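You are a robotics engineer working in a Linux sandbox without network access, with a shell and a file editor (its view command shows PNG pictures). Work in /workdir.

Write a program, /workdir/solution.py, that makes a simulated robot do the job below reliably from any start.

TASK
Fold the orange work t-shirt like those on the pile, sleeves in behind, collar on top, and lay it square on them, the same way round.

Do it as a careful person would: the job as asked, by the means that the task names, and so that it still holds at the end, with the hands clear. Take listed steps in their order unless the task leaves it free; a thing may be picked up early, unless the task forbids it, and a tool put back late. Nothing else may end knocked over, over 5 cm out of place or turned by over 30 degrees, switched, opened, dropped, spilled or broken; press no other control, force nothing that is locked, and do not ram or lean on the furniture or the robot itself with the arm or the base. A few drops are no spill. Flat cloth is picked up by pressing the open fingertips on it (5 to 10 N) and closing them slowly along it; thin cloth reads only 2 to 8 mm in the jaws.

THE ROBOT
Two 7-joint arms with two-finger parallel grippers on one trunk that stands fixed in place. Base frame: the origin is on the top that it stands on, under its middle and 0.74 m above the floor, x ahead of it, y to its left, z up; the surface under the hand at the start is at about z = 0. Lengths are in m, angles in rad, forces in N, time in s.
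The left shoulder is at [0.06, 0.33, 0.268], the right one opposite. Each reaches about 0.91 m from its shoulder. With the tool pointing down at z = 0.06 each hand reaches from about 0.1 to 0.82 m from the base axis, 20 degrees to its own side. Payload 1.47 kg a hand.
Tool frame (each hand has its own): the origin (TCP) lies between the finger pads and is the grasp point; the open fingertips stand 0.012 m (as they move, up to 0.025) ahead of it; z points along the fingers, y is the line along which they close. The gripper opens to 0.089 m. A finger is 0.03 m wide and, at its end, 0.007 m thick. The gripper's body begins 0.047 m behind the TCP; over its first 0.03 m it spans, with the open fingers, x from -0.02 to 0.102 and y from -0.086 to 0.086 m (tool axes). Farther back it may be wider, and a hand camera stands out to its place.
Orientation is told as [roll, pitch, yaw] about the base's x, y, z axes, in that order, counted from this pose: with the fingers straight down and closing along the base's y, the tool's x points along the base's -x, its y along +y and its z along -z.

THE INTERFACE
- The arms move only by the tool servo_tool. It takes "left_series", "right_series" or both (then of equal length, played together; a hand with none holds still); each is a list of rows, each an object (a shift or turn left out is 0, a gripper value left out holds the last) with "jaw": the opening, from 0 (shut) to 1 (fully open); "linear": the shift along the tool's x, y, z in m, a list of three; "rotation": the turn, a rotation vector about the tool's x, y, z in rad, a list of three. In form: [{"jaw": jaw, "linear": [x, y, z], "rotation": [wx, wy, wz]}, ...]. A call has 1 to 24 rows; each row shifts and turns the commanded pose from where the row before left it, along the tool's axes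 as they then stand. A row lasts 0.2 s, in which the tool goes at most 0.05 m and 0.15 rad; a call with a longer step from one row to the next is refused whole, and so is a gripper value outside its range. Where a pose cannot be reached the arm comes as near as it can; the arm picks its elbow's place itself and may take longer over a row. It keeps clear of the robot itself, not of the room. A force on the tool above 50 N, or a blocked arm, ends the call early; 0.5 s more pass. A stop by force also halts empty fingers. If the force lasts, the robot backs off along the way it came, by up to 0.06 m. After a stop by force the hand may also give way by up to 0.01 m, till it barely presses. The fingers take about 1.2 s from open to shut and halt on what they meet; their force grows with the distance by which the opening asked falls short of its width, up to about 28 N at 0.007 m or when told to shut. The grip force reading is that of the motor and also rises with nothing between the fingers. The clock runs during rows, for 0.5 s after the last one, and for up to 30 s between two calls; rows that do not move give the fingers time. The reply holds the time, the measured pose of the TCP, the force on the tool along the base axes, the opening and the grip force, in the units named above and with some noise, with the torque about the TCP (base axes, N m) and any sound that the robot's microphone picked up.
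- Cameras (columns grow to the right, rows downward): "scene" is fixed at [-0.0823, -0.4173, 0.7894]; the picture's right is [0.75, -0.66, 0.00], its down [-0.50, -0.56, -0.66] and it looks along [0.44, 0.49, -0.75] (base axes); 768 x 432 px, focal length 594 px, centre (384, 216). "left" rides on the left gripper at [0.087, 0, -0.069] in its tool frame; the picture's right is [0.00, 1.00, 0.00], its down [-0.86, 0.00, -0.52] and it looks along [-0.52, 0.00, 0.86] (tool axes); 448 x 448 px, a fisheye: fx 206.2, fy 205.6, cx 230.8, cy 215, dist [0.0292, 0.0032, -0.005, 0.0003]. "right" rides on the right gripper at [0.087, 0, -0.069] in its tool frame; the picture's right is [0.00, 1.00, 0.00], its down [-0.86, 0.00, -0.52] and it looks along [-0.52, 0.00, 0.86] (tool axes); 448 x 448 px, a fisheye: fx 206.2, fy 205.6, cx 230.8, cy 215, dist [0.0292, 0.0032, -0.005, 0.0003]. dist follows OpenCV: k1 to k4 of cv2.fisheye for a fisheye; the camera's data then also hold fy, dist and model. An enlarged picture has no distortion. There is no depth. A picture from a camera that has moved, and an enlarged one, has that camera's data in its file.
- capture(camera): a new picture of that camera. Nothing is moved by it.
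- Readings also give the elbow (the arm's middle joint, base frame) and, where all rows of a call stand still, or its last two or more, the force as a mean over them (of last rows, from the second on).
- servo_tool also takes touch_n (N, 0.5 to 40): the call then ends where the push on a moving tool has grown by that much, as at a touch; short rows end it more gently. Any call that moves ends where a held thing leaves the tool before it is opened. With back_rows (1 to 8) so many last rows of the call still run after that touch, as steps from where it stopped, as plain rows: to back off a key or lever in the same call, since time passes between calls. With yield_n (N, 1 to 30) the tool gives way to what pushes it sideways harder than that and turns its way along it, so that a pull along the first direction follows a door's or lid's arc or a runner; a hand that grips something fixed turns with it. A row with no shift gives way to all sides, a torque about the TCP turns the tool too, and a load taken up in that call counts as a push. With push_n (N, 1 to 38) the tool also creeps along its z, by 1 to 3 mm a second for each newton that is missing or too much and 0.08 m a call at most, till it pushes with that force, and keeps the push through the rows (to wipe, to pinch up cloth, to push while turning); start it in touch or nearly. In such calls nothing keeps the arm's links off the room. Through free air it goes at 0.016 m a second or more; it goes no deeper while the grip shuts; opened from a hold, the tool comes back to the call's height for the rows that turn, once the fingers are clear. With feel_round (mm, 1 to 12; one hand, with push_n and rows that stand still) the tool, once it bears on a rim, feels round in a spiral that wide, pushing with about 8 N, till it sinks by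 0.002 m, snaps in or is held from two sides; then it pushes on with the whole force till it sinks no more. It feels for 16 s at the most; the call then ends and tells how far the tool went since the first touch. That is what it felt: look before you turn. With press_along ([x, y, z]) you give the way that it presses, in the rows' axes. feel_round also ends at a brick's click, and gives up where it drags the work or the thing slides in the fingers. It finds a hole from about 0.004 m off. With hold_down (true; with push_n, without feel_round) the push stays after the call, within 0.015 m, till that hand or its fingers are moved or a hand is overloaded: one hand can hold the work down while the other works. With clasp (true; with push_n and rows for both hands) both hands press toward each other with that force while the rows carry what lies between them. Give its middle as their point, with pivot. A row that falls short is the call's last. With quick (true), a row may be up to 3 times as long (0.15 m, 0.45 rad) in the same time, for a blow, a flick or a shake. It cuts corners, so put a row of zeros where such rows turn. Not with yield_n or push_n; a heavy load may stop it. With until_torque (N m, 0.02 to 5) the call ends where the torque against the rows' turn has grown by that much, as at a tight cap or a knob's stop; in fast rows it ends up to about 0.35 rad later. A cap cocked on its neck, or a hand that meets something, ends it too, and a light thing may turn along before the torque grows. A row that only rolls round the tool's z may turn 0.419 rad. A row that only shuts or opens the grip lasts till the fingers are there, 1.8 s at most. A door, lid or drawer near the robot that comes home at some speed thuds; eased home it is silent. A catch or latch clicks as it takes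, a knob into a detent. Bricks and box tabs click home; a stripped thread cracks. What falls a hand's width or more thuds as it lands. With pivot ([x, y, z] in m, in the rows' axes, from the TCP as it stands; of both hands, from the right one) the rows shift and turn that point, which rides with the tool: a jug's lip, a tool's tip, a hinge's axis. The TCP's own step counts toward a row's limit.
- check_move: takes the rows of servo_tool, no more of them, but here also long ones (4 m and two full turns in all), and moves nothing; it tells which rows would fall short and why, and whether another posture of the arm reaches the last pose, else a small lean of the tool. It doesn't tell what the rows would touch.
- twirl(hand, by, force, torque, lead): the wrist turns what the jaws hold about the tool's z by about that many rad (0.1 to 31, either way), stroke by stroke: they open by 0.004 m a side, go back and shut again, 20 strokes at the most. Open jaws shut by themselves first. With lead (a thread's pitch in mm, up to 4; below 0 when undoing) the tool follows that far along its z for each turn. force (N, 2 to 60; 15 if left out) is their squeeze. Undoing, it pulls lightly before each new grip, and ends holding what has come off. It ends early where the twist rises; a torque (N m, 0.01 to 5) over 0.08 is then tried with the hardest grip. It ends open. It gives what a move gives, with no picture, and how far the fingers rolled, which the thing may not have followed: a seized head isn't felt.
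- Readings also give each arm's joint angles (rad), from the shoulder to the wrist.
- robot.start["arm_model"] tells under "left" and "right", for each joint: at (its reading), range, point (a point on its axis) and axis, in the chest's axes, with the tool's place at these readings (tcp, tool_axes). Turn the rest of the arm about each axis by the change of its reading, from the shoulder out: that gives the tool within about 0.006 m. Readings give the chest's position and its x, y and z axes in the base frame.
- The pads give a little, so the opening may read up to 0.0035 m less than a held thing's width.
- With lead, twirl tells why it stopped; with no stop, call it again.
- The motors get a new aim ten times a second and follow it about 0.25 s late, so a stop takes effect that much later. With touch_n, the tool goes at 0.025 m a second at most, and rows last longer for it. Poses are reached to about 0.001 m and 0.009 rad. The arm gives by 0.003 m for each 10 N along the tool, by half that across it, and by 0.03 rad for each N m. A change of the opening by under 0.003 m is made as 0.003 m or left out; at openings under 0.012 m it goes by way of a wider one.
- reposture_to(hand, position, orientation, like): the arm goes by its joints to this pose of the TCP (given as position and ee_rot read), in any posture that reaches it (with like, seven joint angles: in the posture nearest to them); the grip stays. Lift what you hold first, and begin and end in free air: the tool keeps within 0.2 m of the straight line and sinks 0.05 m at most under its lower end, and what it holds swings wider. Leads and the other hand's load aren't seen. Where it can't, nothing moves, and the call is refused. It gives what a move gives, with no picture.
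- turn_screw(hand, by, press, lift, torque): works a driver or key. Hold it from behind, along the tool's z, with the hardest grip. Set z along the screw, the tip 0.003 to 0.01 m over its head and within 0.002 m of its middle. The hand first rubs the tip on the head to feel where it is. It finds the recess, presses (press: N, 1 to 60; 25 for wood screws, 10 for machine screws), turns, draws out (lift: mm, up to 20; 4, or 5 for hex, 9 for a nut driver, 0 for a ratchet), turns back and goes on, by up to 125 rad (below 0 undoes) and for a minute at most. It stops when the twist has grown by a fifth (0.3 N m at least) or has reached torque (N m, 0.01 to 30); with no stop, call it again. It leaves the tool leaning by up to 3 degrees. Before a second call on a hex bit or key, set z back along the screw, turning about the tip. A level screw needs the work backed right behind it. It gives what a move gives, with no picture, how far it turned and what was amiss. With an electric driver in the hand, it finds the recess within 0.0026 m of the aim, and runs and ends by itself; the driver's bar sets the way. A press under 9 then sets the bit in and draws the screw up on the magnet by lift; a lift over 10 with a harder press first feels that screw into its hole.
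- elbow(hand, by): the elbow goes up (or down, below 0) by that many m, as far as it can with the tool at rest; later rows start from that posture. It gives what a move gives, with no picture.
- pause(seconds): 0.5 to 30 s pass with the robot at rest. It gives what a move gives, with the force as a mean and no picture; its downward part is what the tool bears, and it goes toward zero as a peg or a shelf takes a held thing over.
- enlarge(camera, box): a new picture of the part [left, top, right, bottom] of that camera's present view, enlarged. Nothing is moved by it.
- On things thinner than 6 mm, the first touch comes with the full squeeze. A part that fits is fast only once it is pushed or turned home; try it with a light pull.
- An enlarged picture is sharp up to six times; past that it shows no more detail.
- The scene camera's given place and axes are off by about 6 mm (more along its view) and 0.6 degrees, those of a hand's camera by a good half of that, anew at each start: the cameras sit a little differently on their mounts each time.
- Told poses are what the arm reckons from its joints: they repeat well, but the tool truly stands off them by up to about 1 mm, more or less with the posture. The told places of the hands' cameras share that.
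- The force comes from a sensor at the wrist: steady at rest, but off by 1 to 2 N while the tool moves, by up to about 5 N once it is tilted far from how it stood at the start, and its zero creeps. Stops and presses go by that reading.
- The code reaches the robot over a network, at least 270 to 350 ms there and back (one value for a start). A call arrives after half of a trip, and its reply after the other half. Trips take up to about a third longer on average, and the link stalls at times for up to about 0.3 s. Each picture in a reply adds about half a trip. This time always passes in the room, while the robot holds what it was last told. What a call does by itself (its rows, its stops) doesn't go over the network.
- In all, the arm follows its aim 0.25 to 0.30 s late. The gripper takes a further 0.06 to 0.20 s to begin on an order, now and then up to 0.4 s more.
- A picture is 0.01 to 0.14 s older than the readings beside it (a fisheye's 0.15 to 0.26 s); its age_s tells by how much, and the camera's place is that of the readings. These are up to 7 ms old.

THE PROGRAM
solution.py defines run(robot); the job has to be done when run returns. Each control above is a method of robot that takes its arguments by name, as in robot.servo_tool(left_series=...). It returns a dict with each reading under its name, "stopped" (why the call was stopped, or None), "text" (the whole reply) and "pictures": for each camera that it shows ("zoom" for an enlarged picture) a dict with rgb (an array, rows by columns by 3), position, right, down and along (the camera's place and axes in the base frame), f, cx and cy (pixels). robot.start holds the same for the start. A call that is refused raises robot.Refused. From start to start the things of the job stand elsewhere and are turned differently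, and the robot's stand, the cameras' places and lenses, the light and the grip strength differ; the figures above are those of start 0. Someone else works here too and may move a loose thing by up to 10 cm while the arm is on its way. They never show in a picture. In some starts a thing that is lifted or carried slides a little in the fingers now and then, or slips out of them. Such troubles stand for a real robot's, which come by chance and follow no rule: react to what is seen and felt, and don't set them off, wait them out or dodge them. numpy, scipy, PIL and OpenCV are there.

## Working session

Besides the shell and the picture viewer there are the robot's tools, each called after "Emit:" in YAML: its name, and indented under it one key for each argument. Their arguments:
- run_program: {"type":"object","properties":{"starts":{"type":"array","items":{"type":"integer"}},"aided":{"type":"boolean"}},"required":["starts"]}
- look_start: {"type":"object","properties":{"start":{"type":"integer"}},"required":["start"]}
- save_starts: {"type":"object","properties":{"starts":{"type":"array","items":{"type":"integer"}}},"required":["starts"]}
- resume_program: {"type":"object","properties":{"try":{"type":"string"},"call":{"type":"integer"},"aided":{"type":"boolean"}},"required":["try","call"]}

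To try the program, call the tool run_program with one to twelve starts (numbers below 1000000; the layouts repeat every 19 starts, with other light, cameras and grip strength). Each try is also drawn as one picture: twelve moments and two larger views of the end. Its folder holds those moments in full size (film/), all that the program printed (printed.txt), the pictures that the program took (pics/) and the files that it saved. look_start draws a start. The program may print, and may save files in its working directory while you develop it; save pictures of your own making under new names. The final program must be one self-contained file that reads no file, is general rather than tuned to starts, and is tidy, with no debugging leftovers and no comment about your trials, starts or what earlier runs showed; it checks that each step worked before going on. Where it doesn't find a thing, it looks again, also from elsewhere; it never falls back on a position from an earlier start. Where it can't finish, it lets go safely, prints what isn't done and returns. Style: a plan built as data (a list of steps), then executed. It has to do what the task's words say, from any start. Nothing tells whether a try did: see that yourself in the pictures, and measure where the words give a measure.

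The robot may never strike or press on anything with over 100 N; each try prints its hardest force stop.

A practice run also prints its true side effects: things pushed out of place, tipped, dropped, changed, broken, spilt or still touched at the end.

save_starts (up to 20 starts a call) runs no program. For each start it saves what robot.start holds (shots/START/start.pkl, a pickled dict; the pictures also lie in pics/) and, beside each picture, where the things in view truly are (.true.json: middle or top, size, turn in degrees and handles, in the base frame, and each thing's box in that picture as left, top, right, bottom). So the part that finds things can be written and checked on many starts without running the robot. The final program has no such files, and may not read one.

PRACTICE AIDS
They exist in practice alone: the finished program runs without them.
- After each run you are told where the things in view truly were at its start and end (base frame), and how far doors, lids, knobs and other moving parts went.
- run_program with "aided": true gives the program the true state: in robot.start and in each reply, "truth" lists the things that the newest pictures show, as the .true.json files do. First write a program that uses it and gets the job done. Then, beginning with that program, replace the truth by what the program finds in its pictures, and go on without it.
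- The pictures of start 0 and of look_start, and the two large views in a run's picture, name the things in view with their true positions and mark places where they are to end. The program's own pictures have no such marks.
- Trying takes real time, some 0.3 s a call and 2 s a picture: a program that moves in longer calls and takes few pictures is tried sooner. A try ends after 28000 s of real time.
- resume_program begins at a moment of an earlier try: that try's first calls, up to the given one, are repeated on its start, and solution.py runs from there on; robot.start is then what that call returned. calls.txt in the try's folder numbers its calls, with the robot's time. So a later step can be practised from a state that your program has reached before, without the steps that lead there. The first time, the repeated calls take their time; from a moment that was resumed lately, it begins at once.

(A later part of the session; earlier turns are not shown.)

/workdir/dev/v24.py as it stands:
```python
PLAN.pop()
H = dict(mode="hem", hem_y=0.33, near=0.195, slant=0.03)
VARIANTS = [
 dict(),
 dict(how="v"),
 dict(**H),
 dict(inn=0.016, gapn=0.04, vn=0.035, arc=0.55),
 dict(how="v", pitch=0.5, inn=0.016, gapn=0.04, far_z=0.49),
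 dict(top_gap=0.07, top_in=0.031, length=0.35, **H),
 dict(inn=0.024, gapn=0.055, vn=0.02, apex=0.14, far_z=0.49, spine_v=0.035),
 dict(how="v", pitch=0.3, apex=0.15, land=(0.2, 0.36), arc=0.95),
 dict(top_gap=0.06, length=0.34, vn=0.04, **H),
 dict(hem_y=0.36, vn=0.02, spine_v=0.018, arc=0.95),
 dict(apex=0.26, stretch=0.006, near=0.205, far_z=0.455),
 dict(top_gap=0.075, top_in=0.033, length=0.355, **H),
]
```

View /workdir/tmp/o1.jpg

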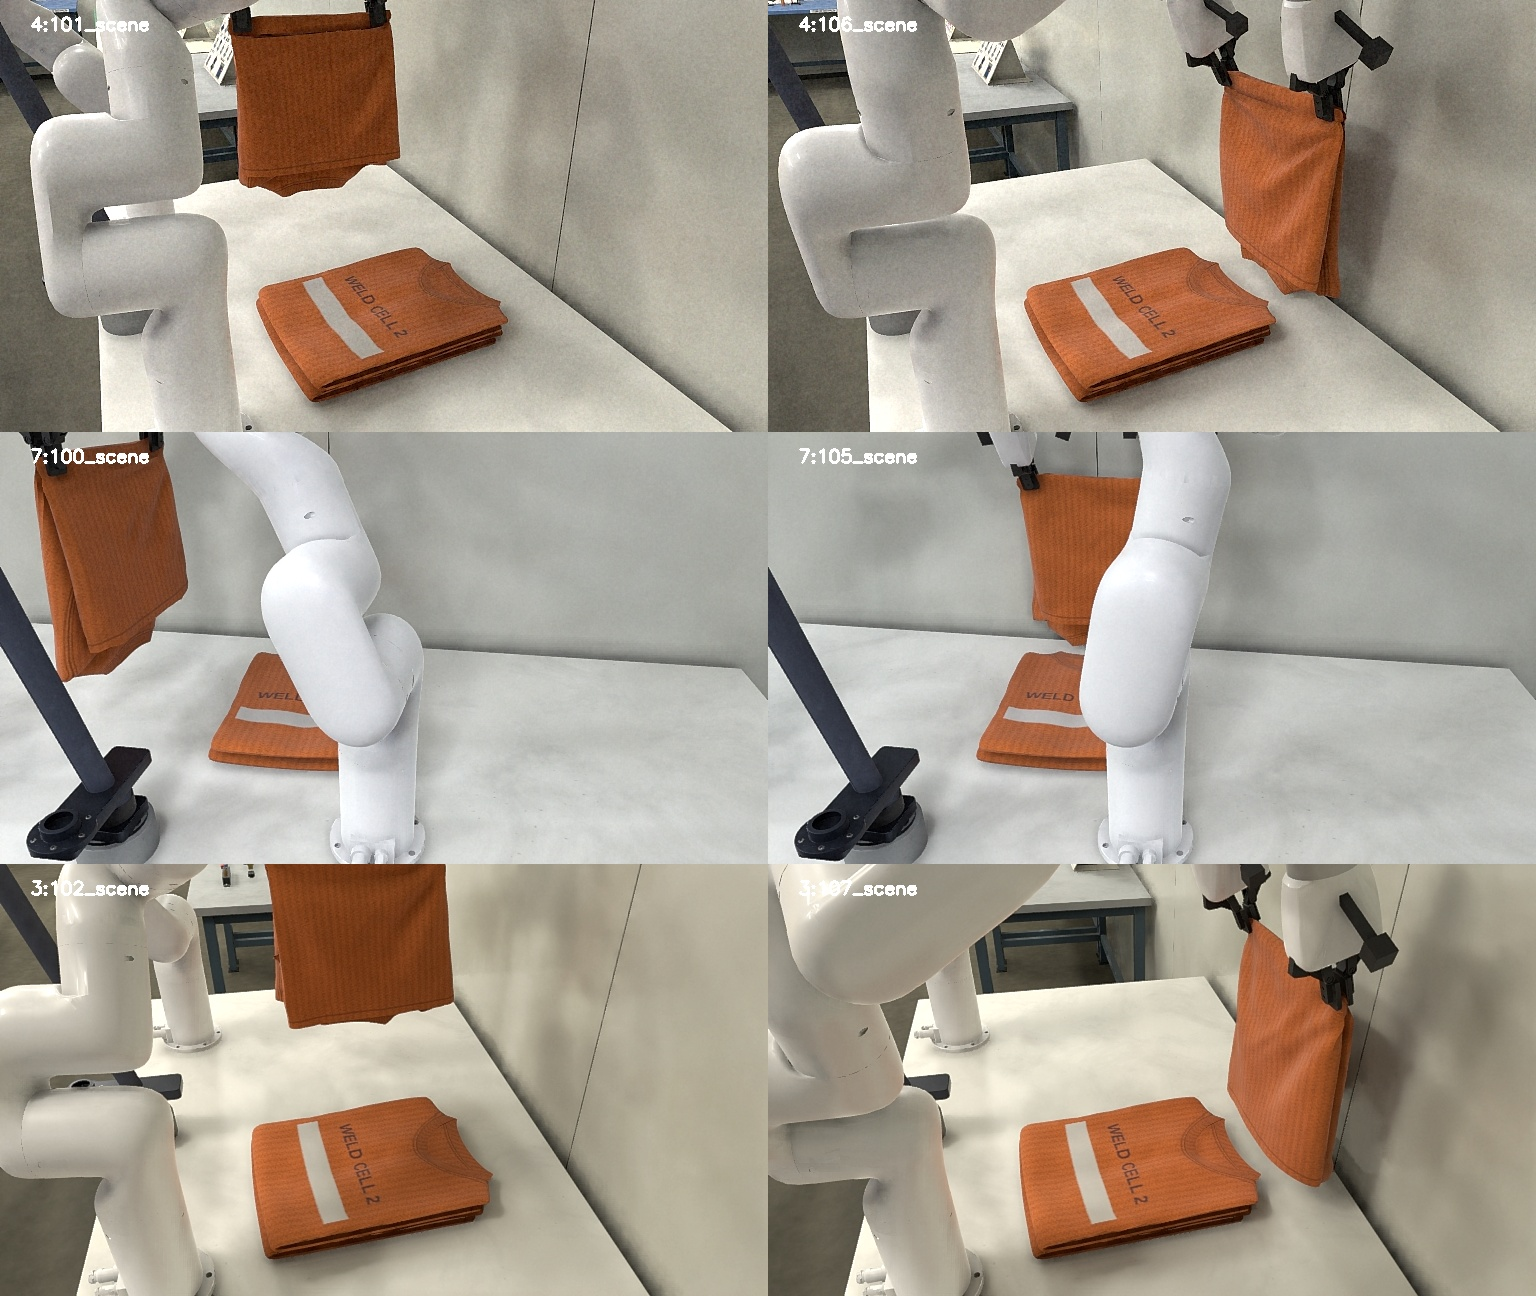

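View /workdir/tmp/o2.jpg

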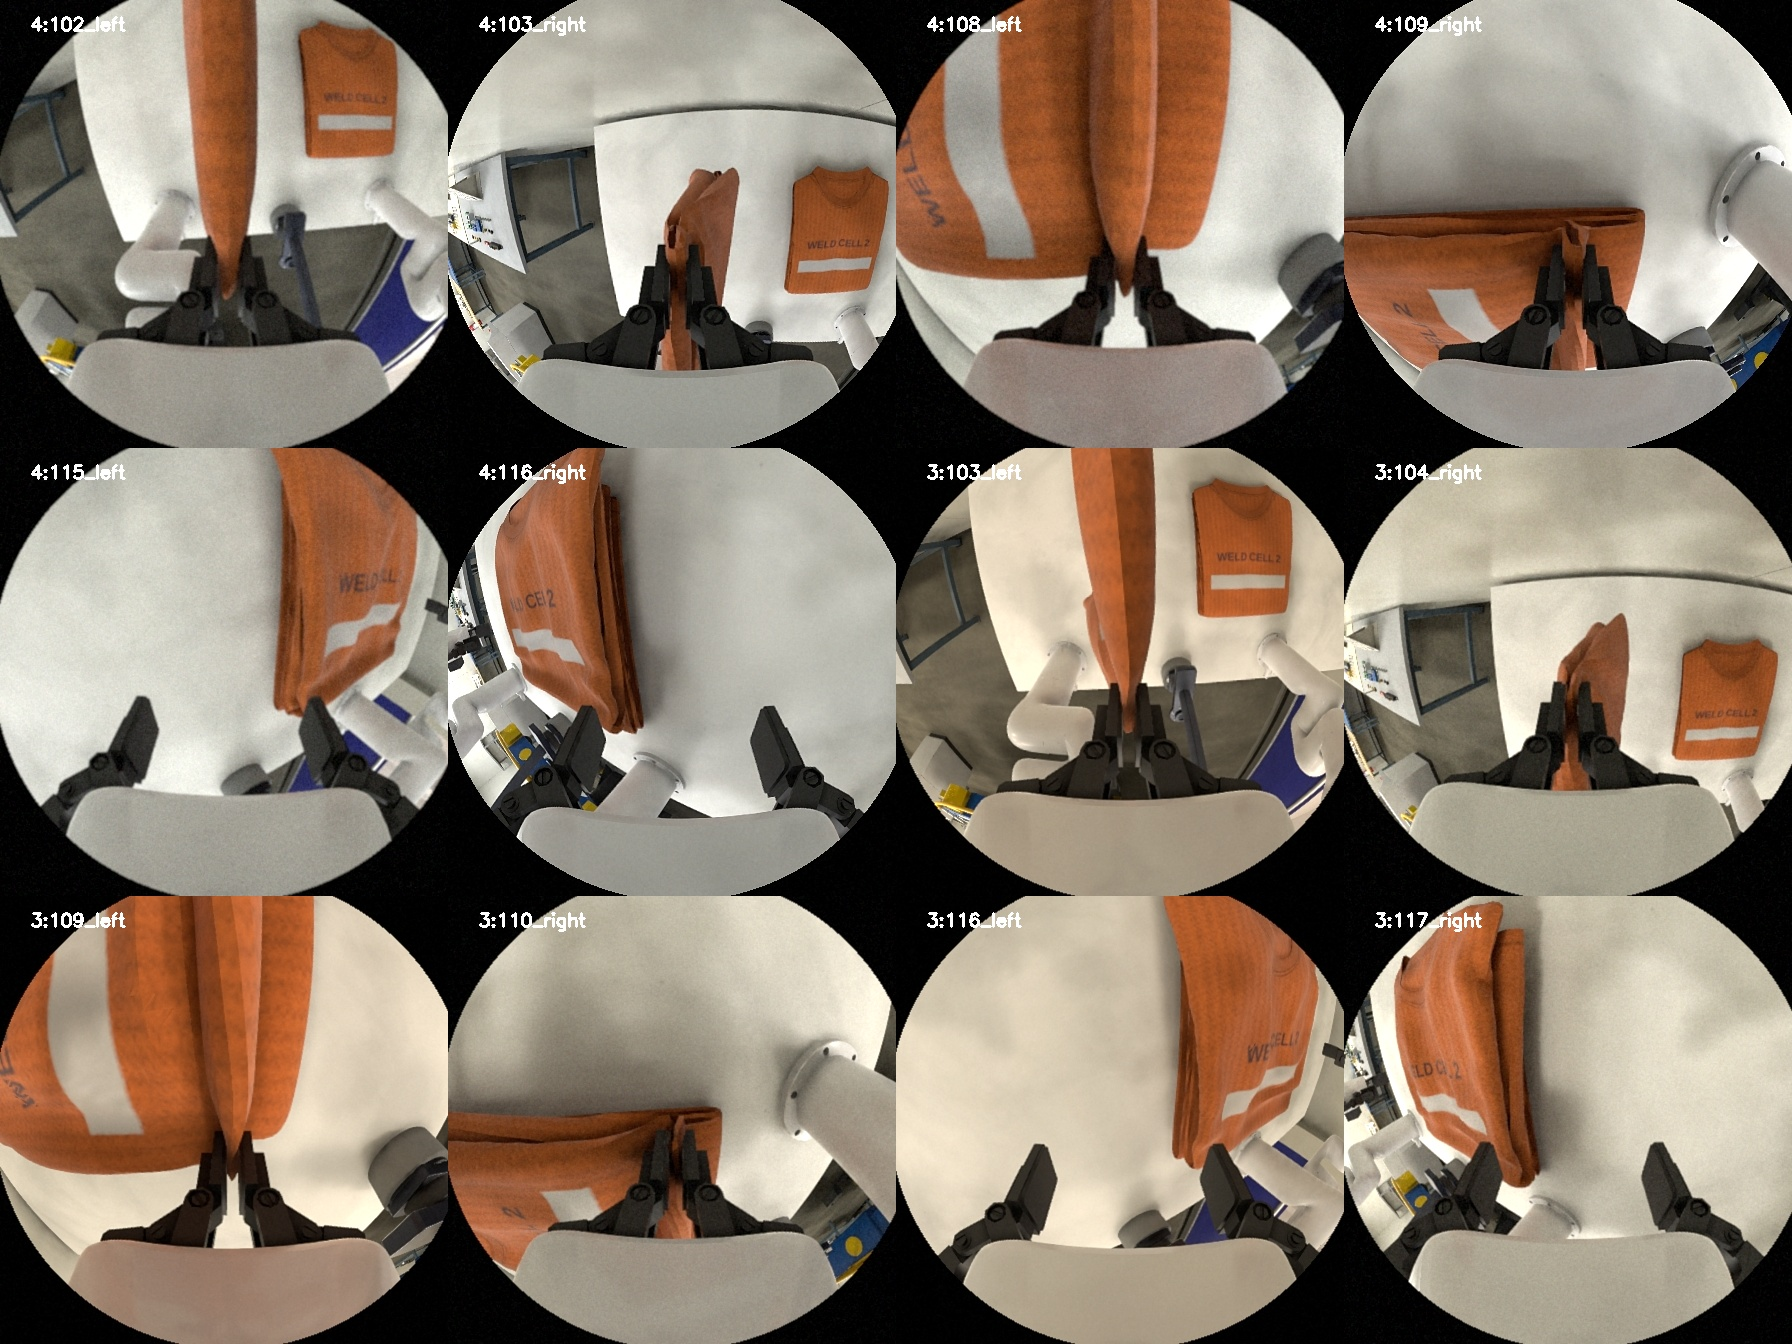

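```bash
cd /workdir; ls; ls dev; wc -l dev/c1_base.py dev/c4_job.py dev/dbg.py dev/v24.py; cat dev/build.sh; cat dev/c1_base.py
```

```text
dev
pics
runs
shots
solution.py
start0
tmp
build.sh
c1_base.py
c2_job.py
c3_job.py
c4_job.py
dbg.py
dry1.py
e1.py
e2.py
e3.py
e4.py
e5.py
e6.py
e7.py
e7a.py
e8.py
half.py
heap.py
keys.py
kin.py
last.py
lib0.py
lib1.py
lib2.py
lib3.py
lib4.py
mock.py
mock2.py
mock3.py
mock4.py
mock5.py
mont.py
nth.py
pinches.py
pp.py
sel.py
stack.py
tab.py
tops.py
tpl.py
v15.py
v16.py
v17.py
v19.py
v20.py
v24.py
view.py
vis.py
  341 dev/c1_base.py
  423 dev/c4_job.py
   55 dev/dbg.py
   16 dev/v24.py
  835 total
#!/bin/bash
# build.sh variants.py starts...
cd /workdir; v=$1; shift
(cat dev/c1_base.py dev/c4_job.py dev/dbg.py; python3 dev/keys.py "$@" | head -1; cat dev/$v) > solution.py
"""Fold the orange work t-shirt and lay it square on the pile.

The shirt is spread out face up, folded in half with the hem behind, and then
lowered onto the pile so that both of its sides fold in behind it. That last fold
takes two hands and the left one cannot reach the pile, so the pile is slid over
for it and slid back afterwards.

On a shirt, u runs toward the collar and v to the left of that. Metres and radians.
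"""
from dataclasses import dataclass, replace

import cv2
import numpy as np
from scipy import ndimage
from scipy.spatial.transform import Rotation

PI = np.pi
QUARTER = PI / 2


class Trouble(Exception):
    """A step did not work."""


# ---------------------------------------------------------------- plane geometry

def heading(angle):
    return np.array([np.cos(angle), np.sin(angle)])


def angle_of(vector):
    return float(np.arctan2(vector[1], vector[0]))


def left_of(vector):
    return np.array([-vector[1], vector[0]])


def cross(a, b):
    return a[..., 0] * b[..., 1] - a[..., 1] * b[..., 0]


def distance(a, b):
    return np.linalg.norm(np.subtract(a, b), axis=-1)


def at(xy, z):
    return np.array([xy[0], xy[1], z], float)


def wrap(angle, near, period=2 * PI):
    """The equivalent angle that lies closest to near."""
    return near + (angle - near + period / 2) % period - period / 2


class Frame:
    """A place and a direction on the table, with the outline of what lies there."""

    def __init__(self, origin, angle, outline=None):
        self.origin, self.angle, self.outline = np.array(origin, float), angle, outline
        self.u = heading(angle)
        self.v = left_of(self.u)

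    def world(self, u, v):
        return self.origin + u * self.u + v * self.v

    def local(self, points):
        return (np.asarray(points) - self.origin) @ np.stack([self.u, self.v], 1)

    def span(self, axis, offset):
        """Where a line along u (axis 0) or v (axis 1) enters and leaves the outline."""
        points = self.local(self.outline)
        hits = points[np.abs(points[:, 1 - axis] - offset) < 0.004, axis]
        if not len(hits):
            raise Trouble("the shirt's outline is not as it should be")
        return hits.min(), hits.max()


# ---------------------------------------------------------------- seeing

CELL = 0.002
GRID = np.stack(np.meshgrid(np.arange(0.76, -0.14, -CELL), np.arange(0.8, -1.1, -CELL), indexing="ij"), -1)


def colours(picture, points, height):
    """What a hand camera's picture shows at these table places; black where it doesn't."""
    rays = np.dstack([points, np.full(points.shape[:2], height)]) - picture["position"]
    x, y, z = (rays @ np.asarray(picture[axis]) for axis in ("right", "down", "along"))
    radius = np.hypot(x, y) + 1e-12
    theta = np.arctan2(radius, z)
    bent = theta * (1 + sum(k * theta ** (2 * n + 2) for n, k in enumerate(picture["dist"])))
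    column = np.where(theta < 1.1, picture["cx"] + picture["f"] * bent * x / radius, -10)
    row = picture["cy"] + picture["fy"] * bent * y / radius
    return cv2.remap(picture["rgb"], column.astype("f4"), row.astype("f4"), cv2.INTER_CUBIC)


def orange(picture, height, points=GRID):
    """Which of these table places show orange cloth."""
    def warmth(rgb):
        return (rgb[..., 0] - rgb[..., 2]) / (rgb.sum(2) + 15)

    whole = picture["rgb"].astype("f4")
    plain = (whole.sum(2) > 200) & (warmth(whole) < 0.2)
    cast = np.median(warmth(whole)[plain]) if plain.any() else 0.0
    rgb = cv2.GaussianBlur(colours(picture, points, height).astype("f4"), (0, 0), 0.8)
    return (warmth(rgb) > cast + 0.17) & (rgb[..., 0] > 1.25 * rgb[..., 1])


def morph(mask, operation, size):
    kernel = cv2.getStructuringElement(cv2.MORPH_ELLIPSE, (size, size))
    return cv2.morphologyEx(mask.astype("u1"), operation, kernel) > 0


def regions(mask, least_area):
    labels, count = ndimage.label(mask)
    areas = np.bincount(labels.ravel()) * CELL ** 2
    return [labels == n for n in range(1, count + 1) if areas[n] > least_area]


def patches(mask):
    return regions(ndimage.binary_fill_holes(morph(mask, cv2.MORPH_OPEN, 3)), 0.02)


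def outline_of(patch):
    """The patch's edge, anticlockwise, as points one cell apart."""
    contours, _ = cv2.findContours(patch.astype("u1"), cv2.RETR_EXTERNAL, cv2.CHAIN_APPROX_NONE)
    columns, rows = max(contours, key=len)[:, 0].T
    points = ndimage.gaussian_filter1d(GRID[rows, columns], 1.0, axis=0, mode="wrap")
    if cross(points, np.roll(points, -1, 0)).sum() < 0:
        points = points[::-1]
    points = np.vstack([points, points[:1]])
    run = np.r_[0, np.cumsum(distance(points[1:], points[:-1]))]
    return np.stack([np.interp(np.arange(0, run[-1], CELL), run, points[:, k]) for k in (0, 1)], 1)


def edge_at(outline, index, further=0.0):
    """The point that far along the outline from index, and the way into the cloth there."""
    stretch = outline[(index + round(further / CELL) + np.arange(-8, 9)) % len(outline)]
    return stretch.mean(0), left_of(heading(angle_of(stretch[-1] - stretch[0])))


def corners_of(outline, reach):
    """The outline's sharp outer corners as indices, and its turn over this reach at every point."""
    reach = round(reach / CELL)
    before, after = outline - np.roll(outline, reach, 0), np.roll(outline, -reach, 0) - outline
    turn = np.arctan2(cross(before, after), (before * after).sum(1))
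    sharpest = turn == ndimage.maximum_filter1d(turn, 2 * reach + 1, mode="wrap")
    return np.flatnonzero(sharpest & (turn > 1.0)), turn


def find_edge(picture, length):
    """An edge of this length between two square corners of the nearest cloth: (outline, index of its end)."""
    cloths = patches(orange(picture, 0.003))
    if not cloths:
        return None
    outline = outline_of(min(cloths, key=lambda patch: distance(GRID[patch], picture["position"][:2]).min()))
    corners, turn = corners_of(outline, 0.04)
    corners = corners[turn[corners] > 1.1]
    for start, end in zip(corners, np.roll(corners, -1)):
        if abs((end - start) % len(outline) * CELL - length) < 0.02 + 0.05 * length and abs(turn[end] - QUARTER) < 0.3:
            return outline, end
    return None


def stripes(mask):
    """The shirts' pale chest stripes, each as (region, frame across it)."""
    gaps = morph(morph(mask, cv2.MORPH_CLOSE, 27) & ~mask, cv2.MORPH_OPEN, 7)
    found = []
    for region in regions(gaps, 0.003):
        points = GRID[region]
        spread, axes = np.linalg.eigh(np.cov(points.T))
        width, length = np.sqrt(12 * spread)
        if 0.16 < length < 0.27 and 0.022 < width < 0.06:
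            found.append((region, Frame(points.mean(0), angle_of(axes[:, 0]))))
    return found


def find_front(picture, height, near, within=0.2):
    """The shirt front whose stripe is nearest to a place, as a frame on that stripe."""
    mask = orange(picture, height)
    for region, stripe in sorted(stripes(mask), key=lambda s: distance(s[1].origin, near)):
        if distance(stripe.origin, near) > within:
            break
        for patch in patches(mask | morph(region, cv2.MORPH_DILATE, 5)):
            if patch[region].any():
                outline = outline_of(patch)
                ways = [Frame(stripe.origin, wrap(stripe.angle + turn, 0), outline) for turn in (0, PI)]
                return min(ways, key=lambda front: abs(front.span(0, 0)[1] - COLLAR))
    return None


def find_folded(picture, near):
    """The cloth at a place, as a frame on the middle of its edge toward the robot, with v into the cloth."""
    cloths = [patch for patch in patches(orange(picture, 0.008)) if distance(GRID[patch].mean(0), near) < 0.2]
    if not cloths:
        return None
    outline = outline_of(max(cloths, key=np.sum))
    middle, _, degrees = cv2.minAreaRect(outline.astype("f4"))
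    rough = Frame(middle, wrap(np.radians(degrees), -QUARTER, QUARTER), outline)
    along = 0.75 * rough.local(outline)[:, 0].max() * np.linspace(-1, 1, 13)
    slant, edge = np.polyfit(along, [rough.span(1, u)[0] for u in along], 1)
    return Frame(rough.world(0, edge), rough.angle + slant, outline)


def share_of_cloth(picture, frame, us, vs, height=0.003):
    """How much of a rectangle in this frame shows orange cloth."""
    u, v = np.meshgrid(np.arange(*us, CELL / 2), np.arange(*vs, CELL / 2))
    return orange(picture, height, frame.world(u[..., None], v[..., None])).mean()


# ---------------------------------------------------------------- moving

HANDS = ("left", "right")
SHOULDERS = {"left": np.array([0.06, 0.33, 0.268]), "right": np.array([0.06, -0.33, 0.268])}
TOOL_DOWN = np.diag([-1.0, 1.0, -1.0])
WIDE = 0.0887
PLUMB = (0.0, 0.0)


@dataclass
class Pose:
    """Yaw counts on past a full turn, as the wrist does. The fingers are swung toward lean."""
    point: tuple
    yaw: float
    opening: float = None
    lean: tuple = None

    def rotation(self):
        swing = Rotation.from_rotvec([self.lean[1], -self.lean[0], 0.0])
        return (swing * Rotation.from_euler("z", self.yaw)).as_matrix() @ TOOL_DOWN

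    def moved(self, shift, **changes):
        return replace(self, point=np.add(self.point, shift), **changes)


def needed_lean(hand, point):
    """The least lean with which the arm is neither stretched nor folded up at this point."""
    x, y, z = np.subtract(point, SHOULDERS[hand])
    radius = np.hypot(x, y)
    lean = np.arange(-0.6, 1.6, 0.01)
    wrist_out = radius - 0.27 * np.sin(lean) - 0.076 * np.cos(lean)
    wrist_up = z + 0.27 * np.cos(lean) - 0.076 * np.sin(lean)
    strain = np.maximum(np.hypot(wrist_out, wrist_up) - 0.615, 0) + np.maximum(0.16 - wrist_out, 0) * (wrist_up < 0.35)
    return lean[np.argmin(strain + 0.006 * np.abs(lean))] * np.array([x, y]) / radius


def touch_height(pose):
    """How high the tool stands when its lowest fingertip meets the table."""
    link = (pose.opening / 2 - 0.009) / 0.055
    finger = 0.025 - 0.055 * (1 - np.sqrt(1 - link ** 2))
    return float(np.abs(pose.rotation()[2]) @ (0.012, pose.opening / 2, finger))


class Arms:
    """Moves the hands through poses in the base frame."""

    def __init__(self, robot):
        self.robot, self.reading = robot, robot.start
        self.pose = {hand: self.measured(hand) for hand in HANDS}
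        self.holding = set()

    def measured(self, hand):
        point = np.array(self.reading[hand + "_position"])
        tool = Rotation.from_euler("xyz", self.reading[hand + "_ee_rot"])
        fingers = tool.apply([0, 0, -1])
        lean = np.arccos(np.clip(-fingers[2], -1, 1)) * heading(angle_of(fingers))
        yaw = angle_of((Rotation.from_rotvec([-lean[1], lean[0], 0]) * tool).apply([1, 0, 0]))
        wrist = self.reading[hand + "_joint angles"][6] * (1 if hand == "left" else -1)
        return Pose(point, wrap(yaw, angle_of(point - SHOULDERS[hand]) + PI + wrist), None, lean)

    def look(self, hand):
        return self.robot.capture(camera=hand)["pictures"][hand]

    def push(self, hand):
        return self.reading[hand + "_force"][2]

    def width(self, hand):
        return self.reading[hand + "_width"]

    def grips_cloth(self, hand):
        return 0.001 < self.width(hand) < 0.02

    def move(self, ways, step=0.045, **options):
        """Both hands pass their n-th poses together; a hand with fewer stays at its last."""
        stations = [{hand: way[min(n, len(way) - 1)] for hand, way in ways.items()} for n in range(max(map(len, ways.values())))]
        while stations:
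            rows = self.rows_through(stations, step)
            count = -(-len(rows) // -(-len(rows) // 24))
            self.play({hand: [row[hand] for row in rows[:count]] for hand in ways}, options)
            for hand, pose in rows[count - 1].items():
                if distance(self.reading[hand + "_position"], pose.point) > 0.03:
                    raise Trouble(f"the {hand} hand did not get there")
            stations = rows[count:]

    def rows_through(self, stations, step):
        here, rows = self.pose, []
        for station in stations:
            there = {hand: pose if pose.lean is not None else replace(pose, lean=needed_lean(hand, pose.point))
                     for hand, pose in station.items()}
            count = max(self.rows_needed(here[hand], there[hand], step) for hand in there)
            rows += [{hand: self.between(here[hand], there[hand], k / count) for hand in there} for k in range(1, count + 1)]
            here = there
        return rows

    @staticmethod
    def between(a, b, share):
        def mix(first, second):
            return np.add(first, share * np.subtract(second, first))
        return Pose(mix(a.point, b.point), mix(a.yaw, b.yaw), b.opening, mix(a.lean, b.lean))

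    @classmethod
    def rows_needed(cls, a, b, step):
        turns = Rotation.from_matrix([cls.between(a, b, k / 8).rotation() for k in range(9)])
        fastest = 8 * (turns[:-1].inv() * turns[1:]).magnitude().max()
        return max(1, int(np.ceil(max(distance(a.point, b.point) / step, fastest / 0.145) - 0.02)))

    def play(self, poses, options):
        series = {}
        for hand, way in poses.items():
            series[hand + "_series"] = rows = []
            for a, b in zip([self.pose[hand]] + way, way):
                axes = a.rotation().T
                rows.append({"linear": (axes @ np.subtract(b.point, a.point)).tolist(),
                             "rotation": Rotation.from_matrix(axes @ b.rotation()).as_rotvec().tolist()})
                if b.opening is not None:
                    rows[-1]["jaw"] = min(b.opening / WIDE, 1.0)
        self.reading = self.robot.servo_tool(**series, **options)
        for hand, way in poses.items():
            fell_short = self.reading["stopped"] or f"{hand} hand out of reach" in self.reading["text"]
            self.pose[hand] = self.measured(hand) if fell_short else way[-1]
        if self.reading["stopped"]:
            raise Trouble(self.reading["stopped"])
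        for hand in self.holding:
            if not self.grips_cloth(hand):
                raise Trouble(f"the {hand} hand lost the shirt")

    def let_go(self, hands, then=None):
        """Open, lift clear of the cloth, and go on through the poses in then."""
        self.holding -= set(hands)
        ways = {hand: [self.pose[hand].moved((0, 0, rise), opening=0.04) for rise in (0, 0.03, 0.1)] for hand in hands}
        self.move({hand: way + (then or {}).get(hand, []) for hand, way in ways.items()})
```

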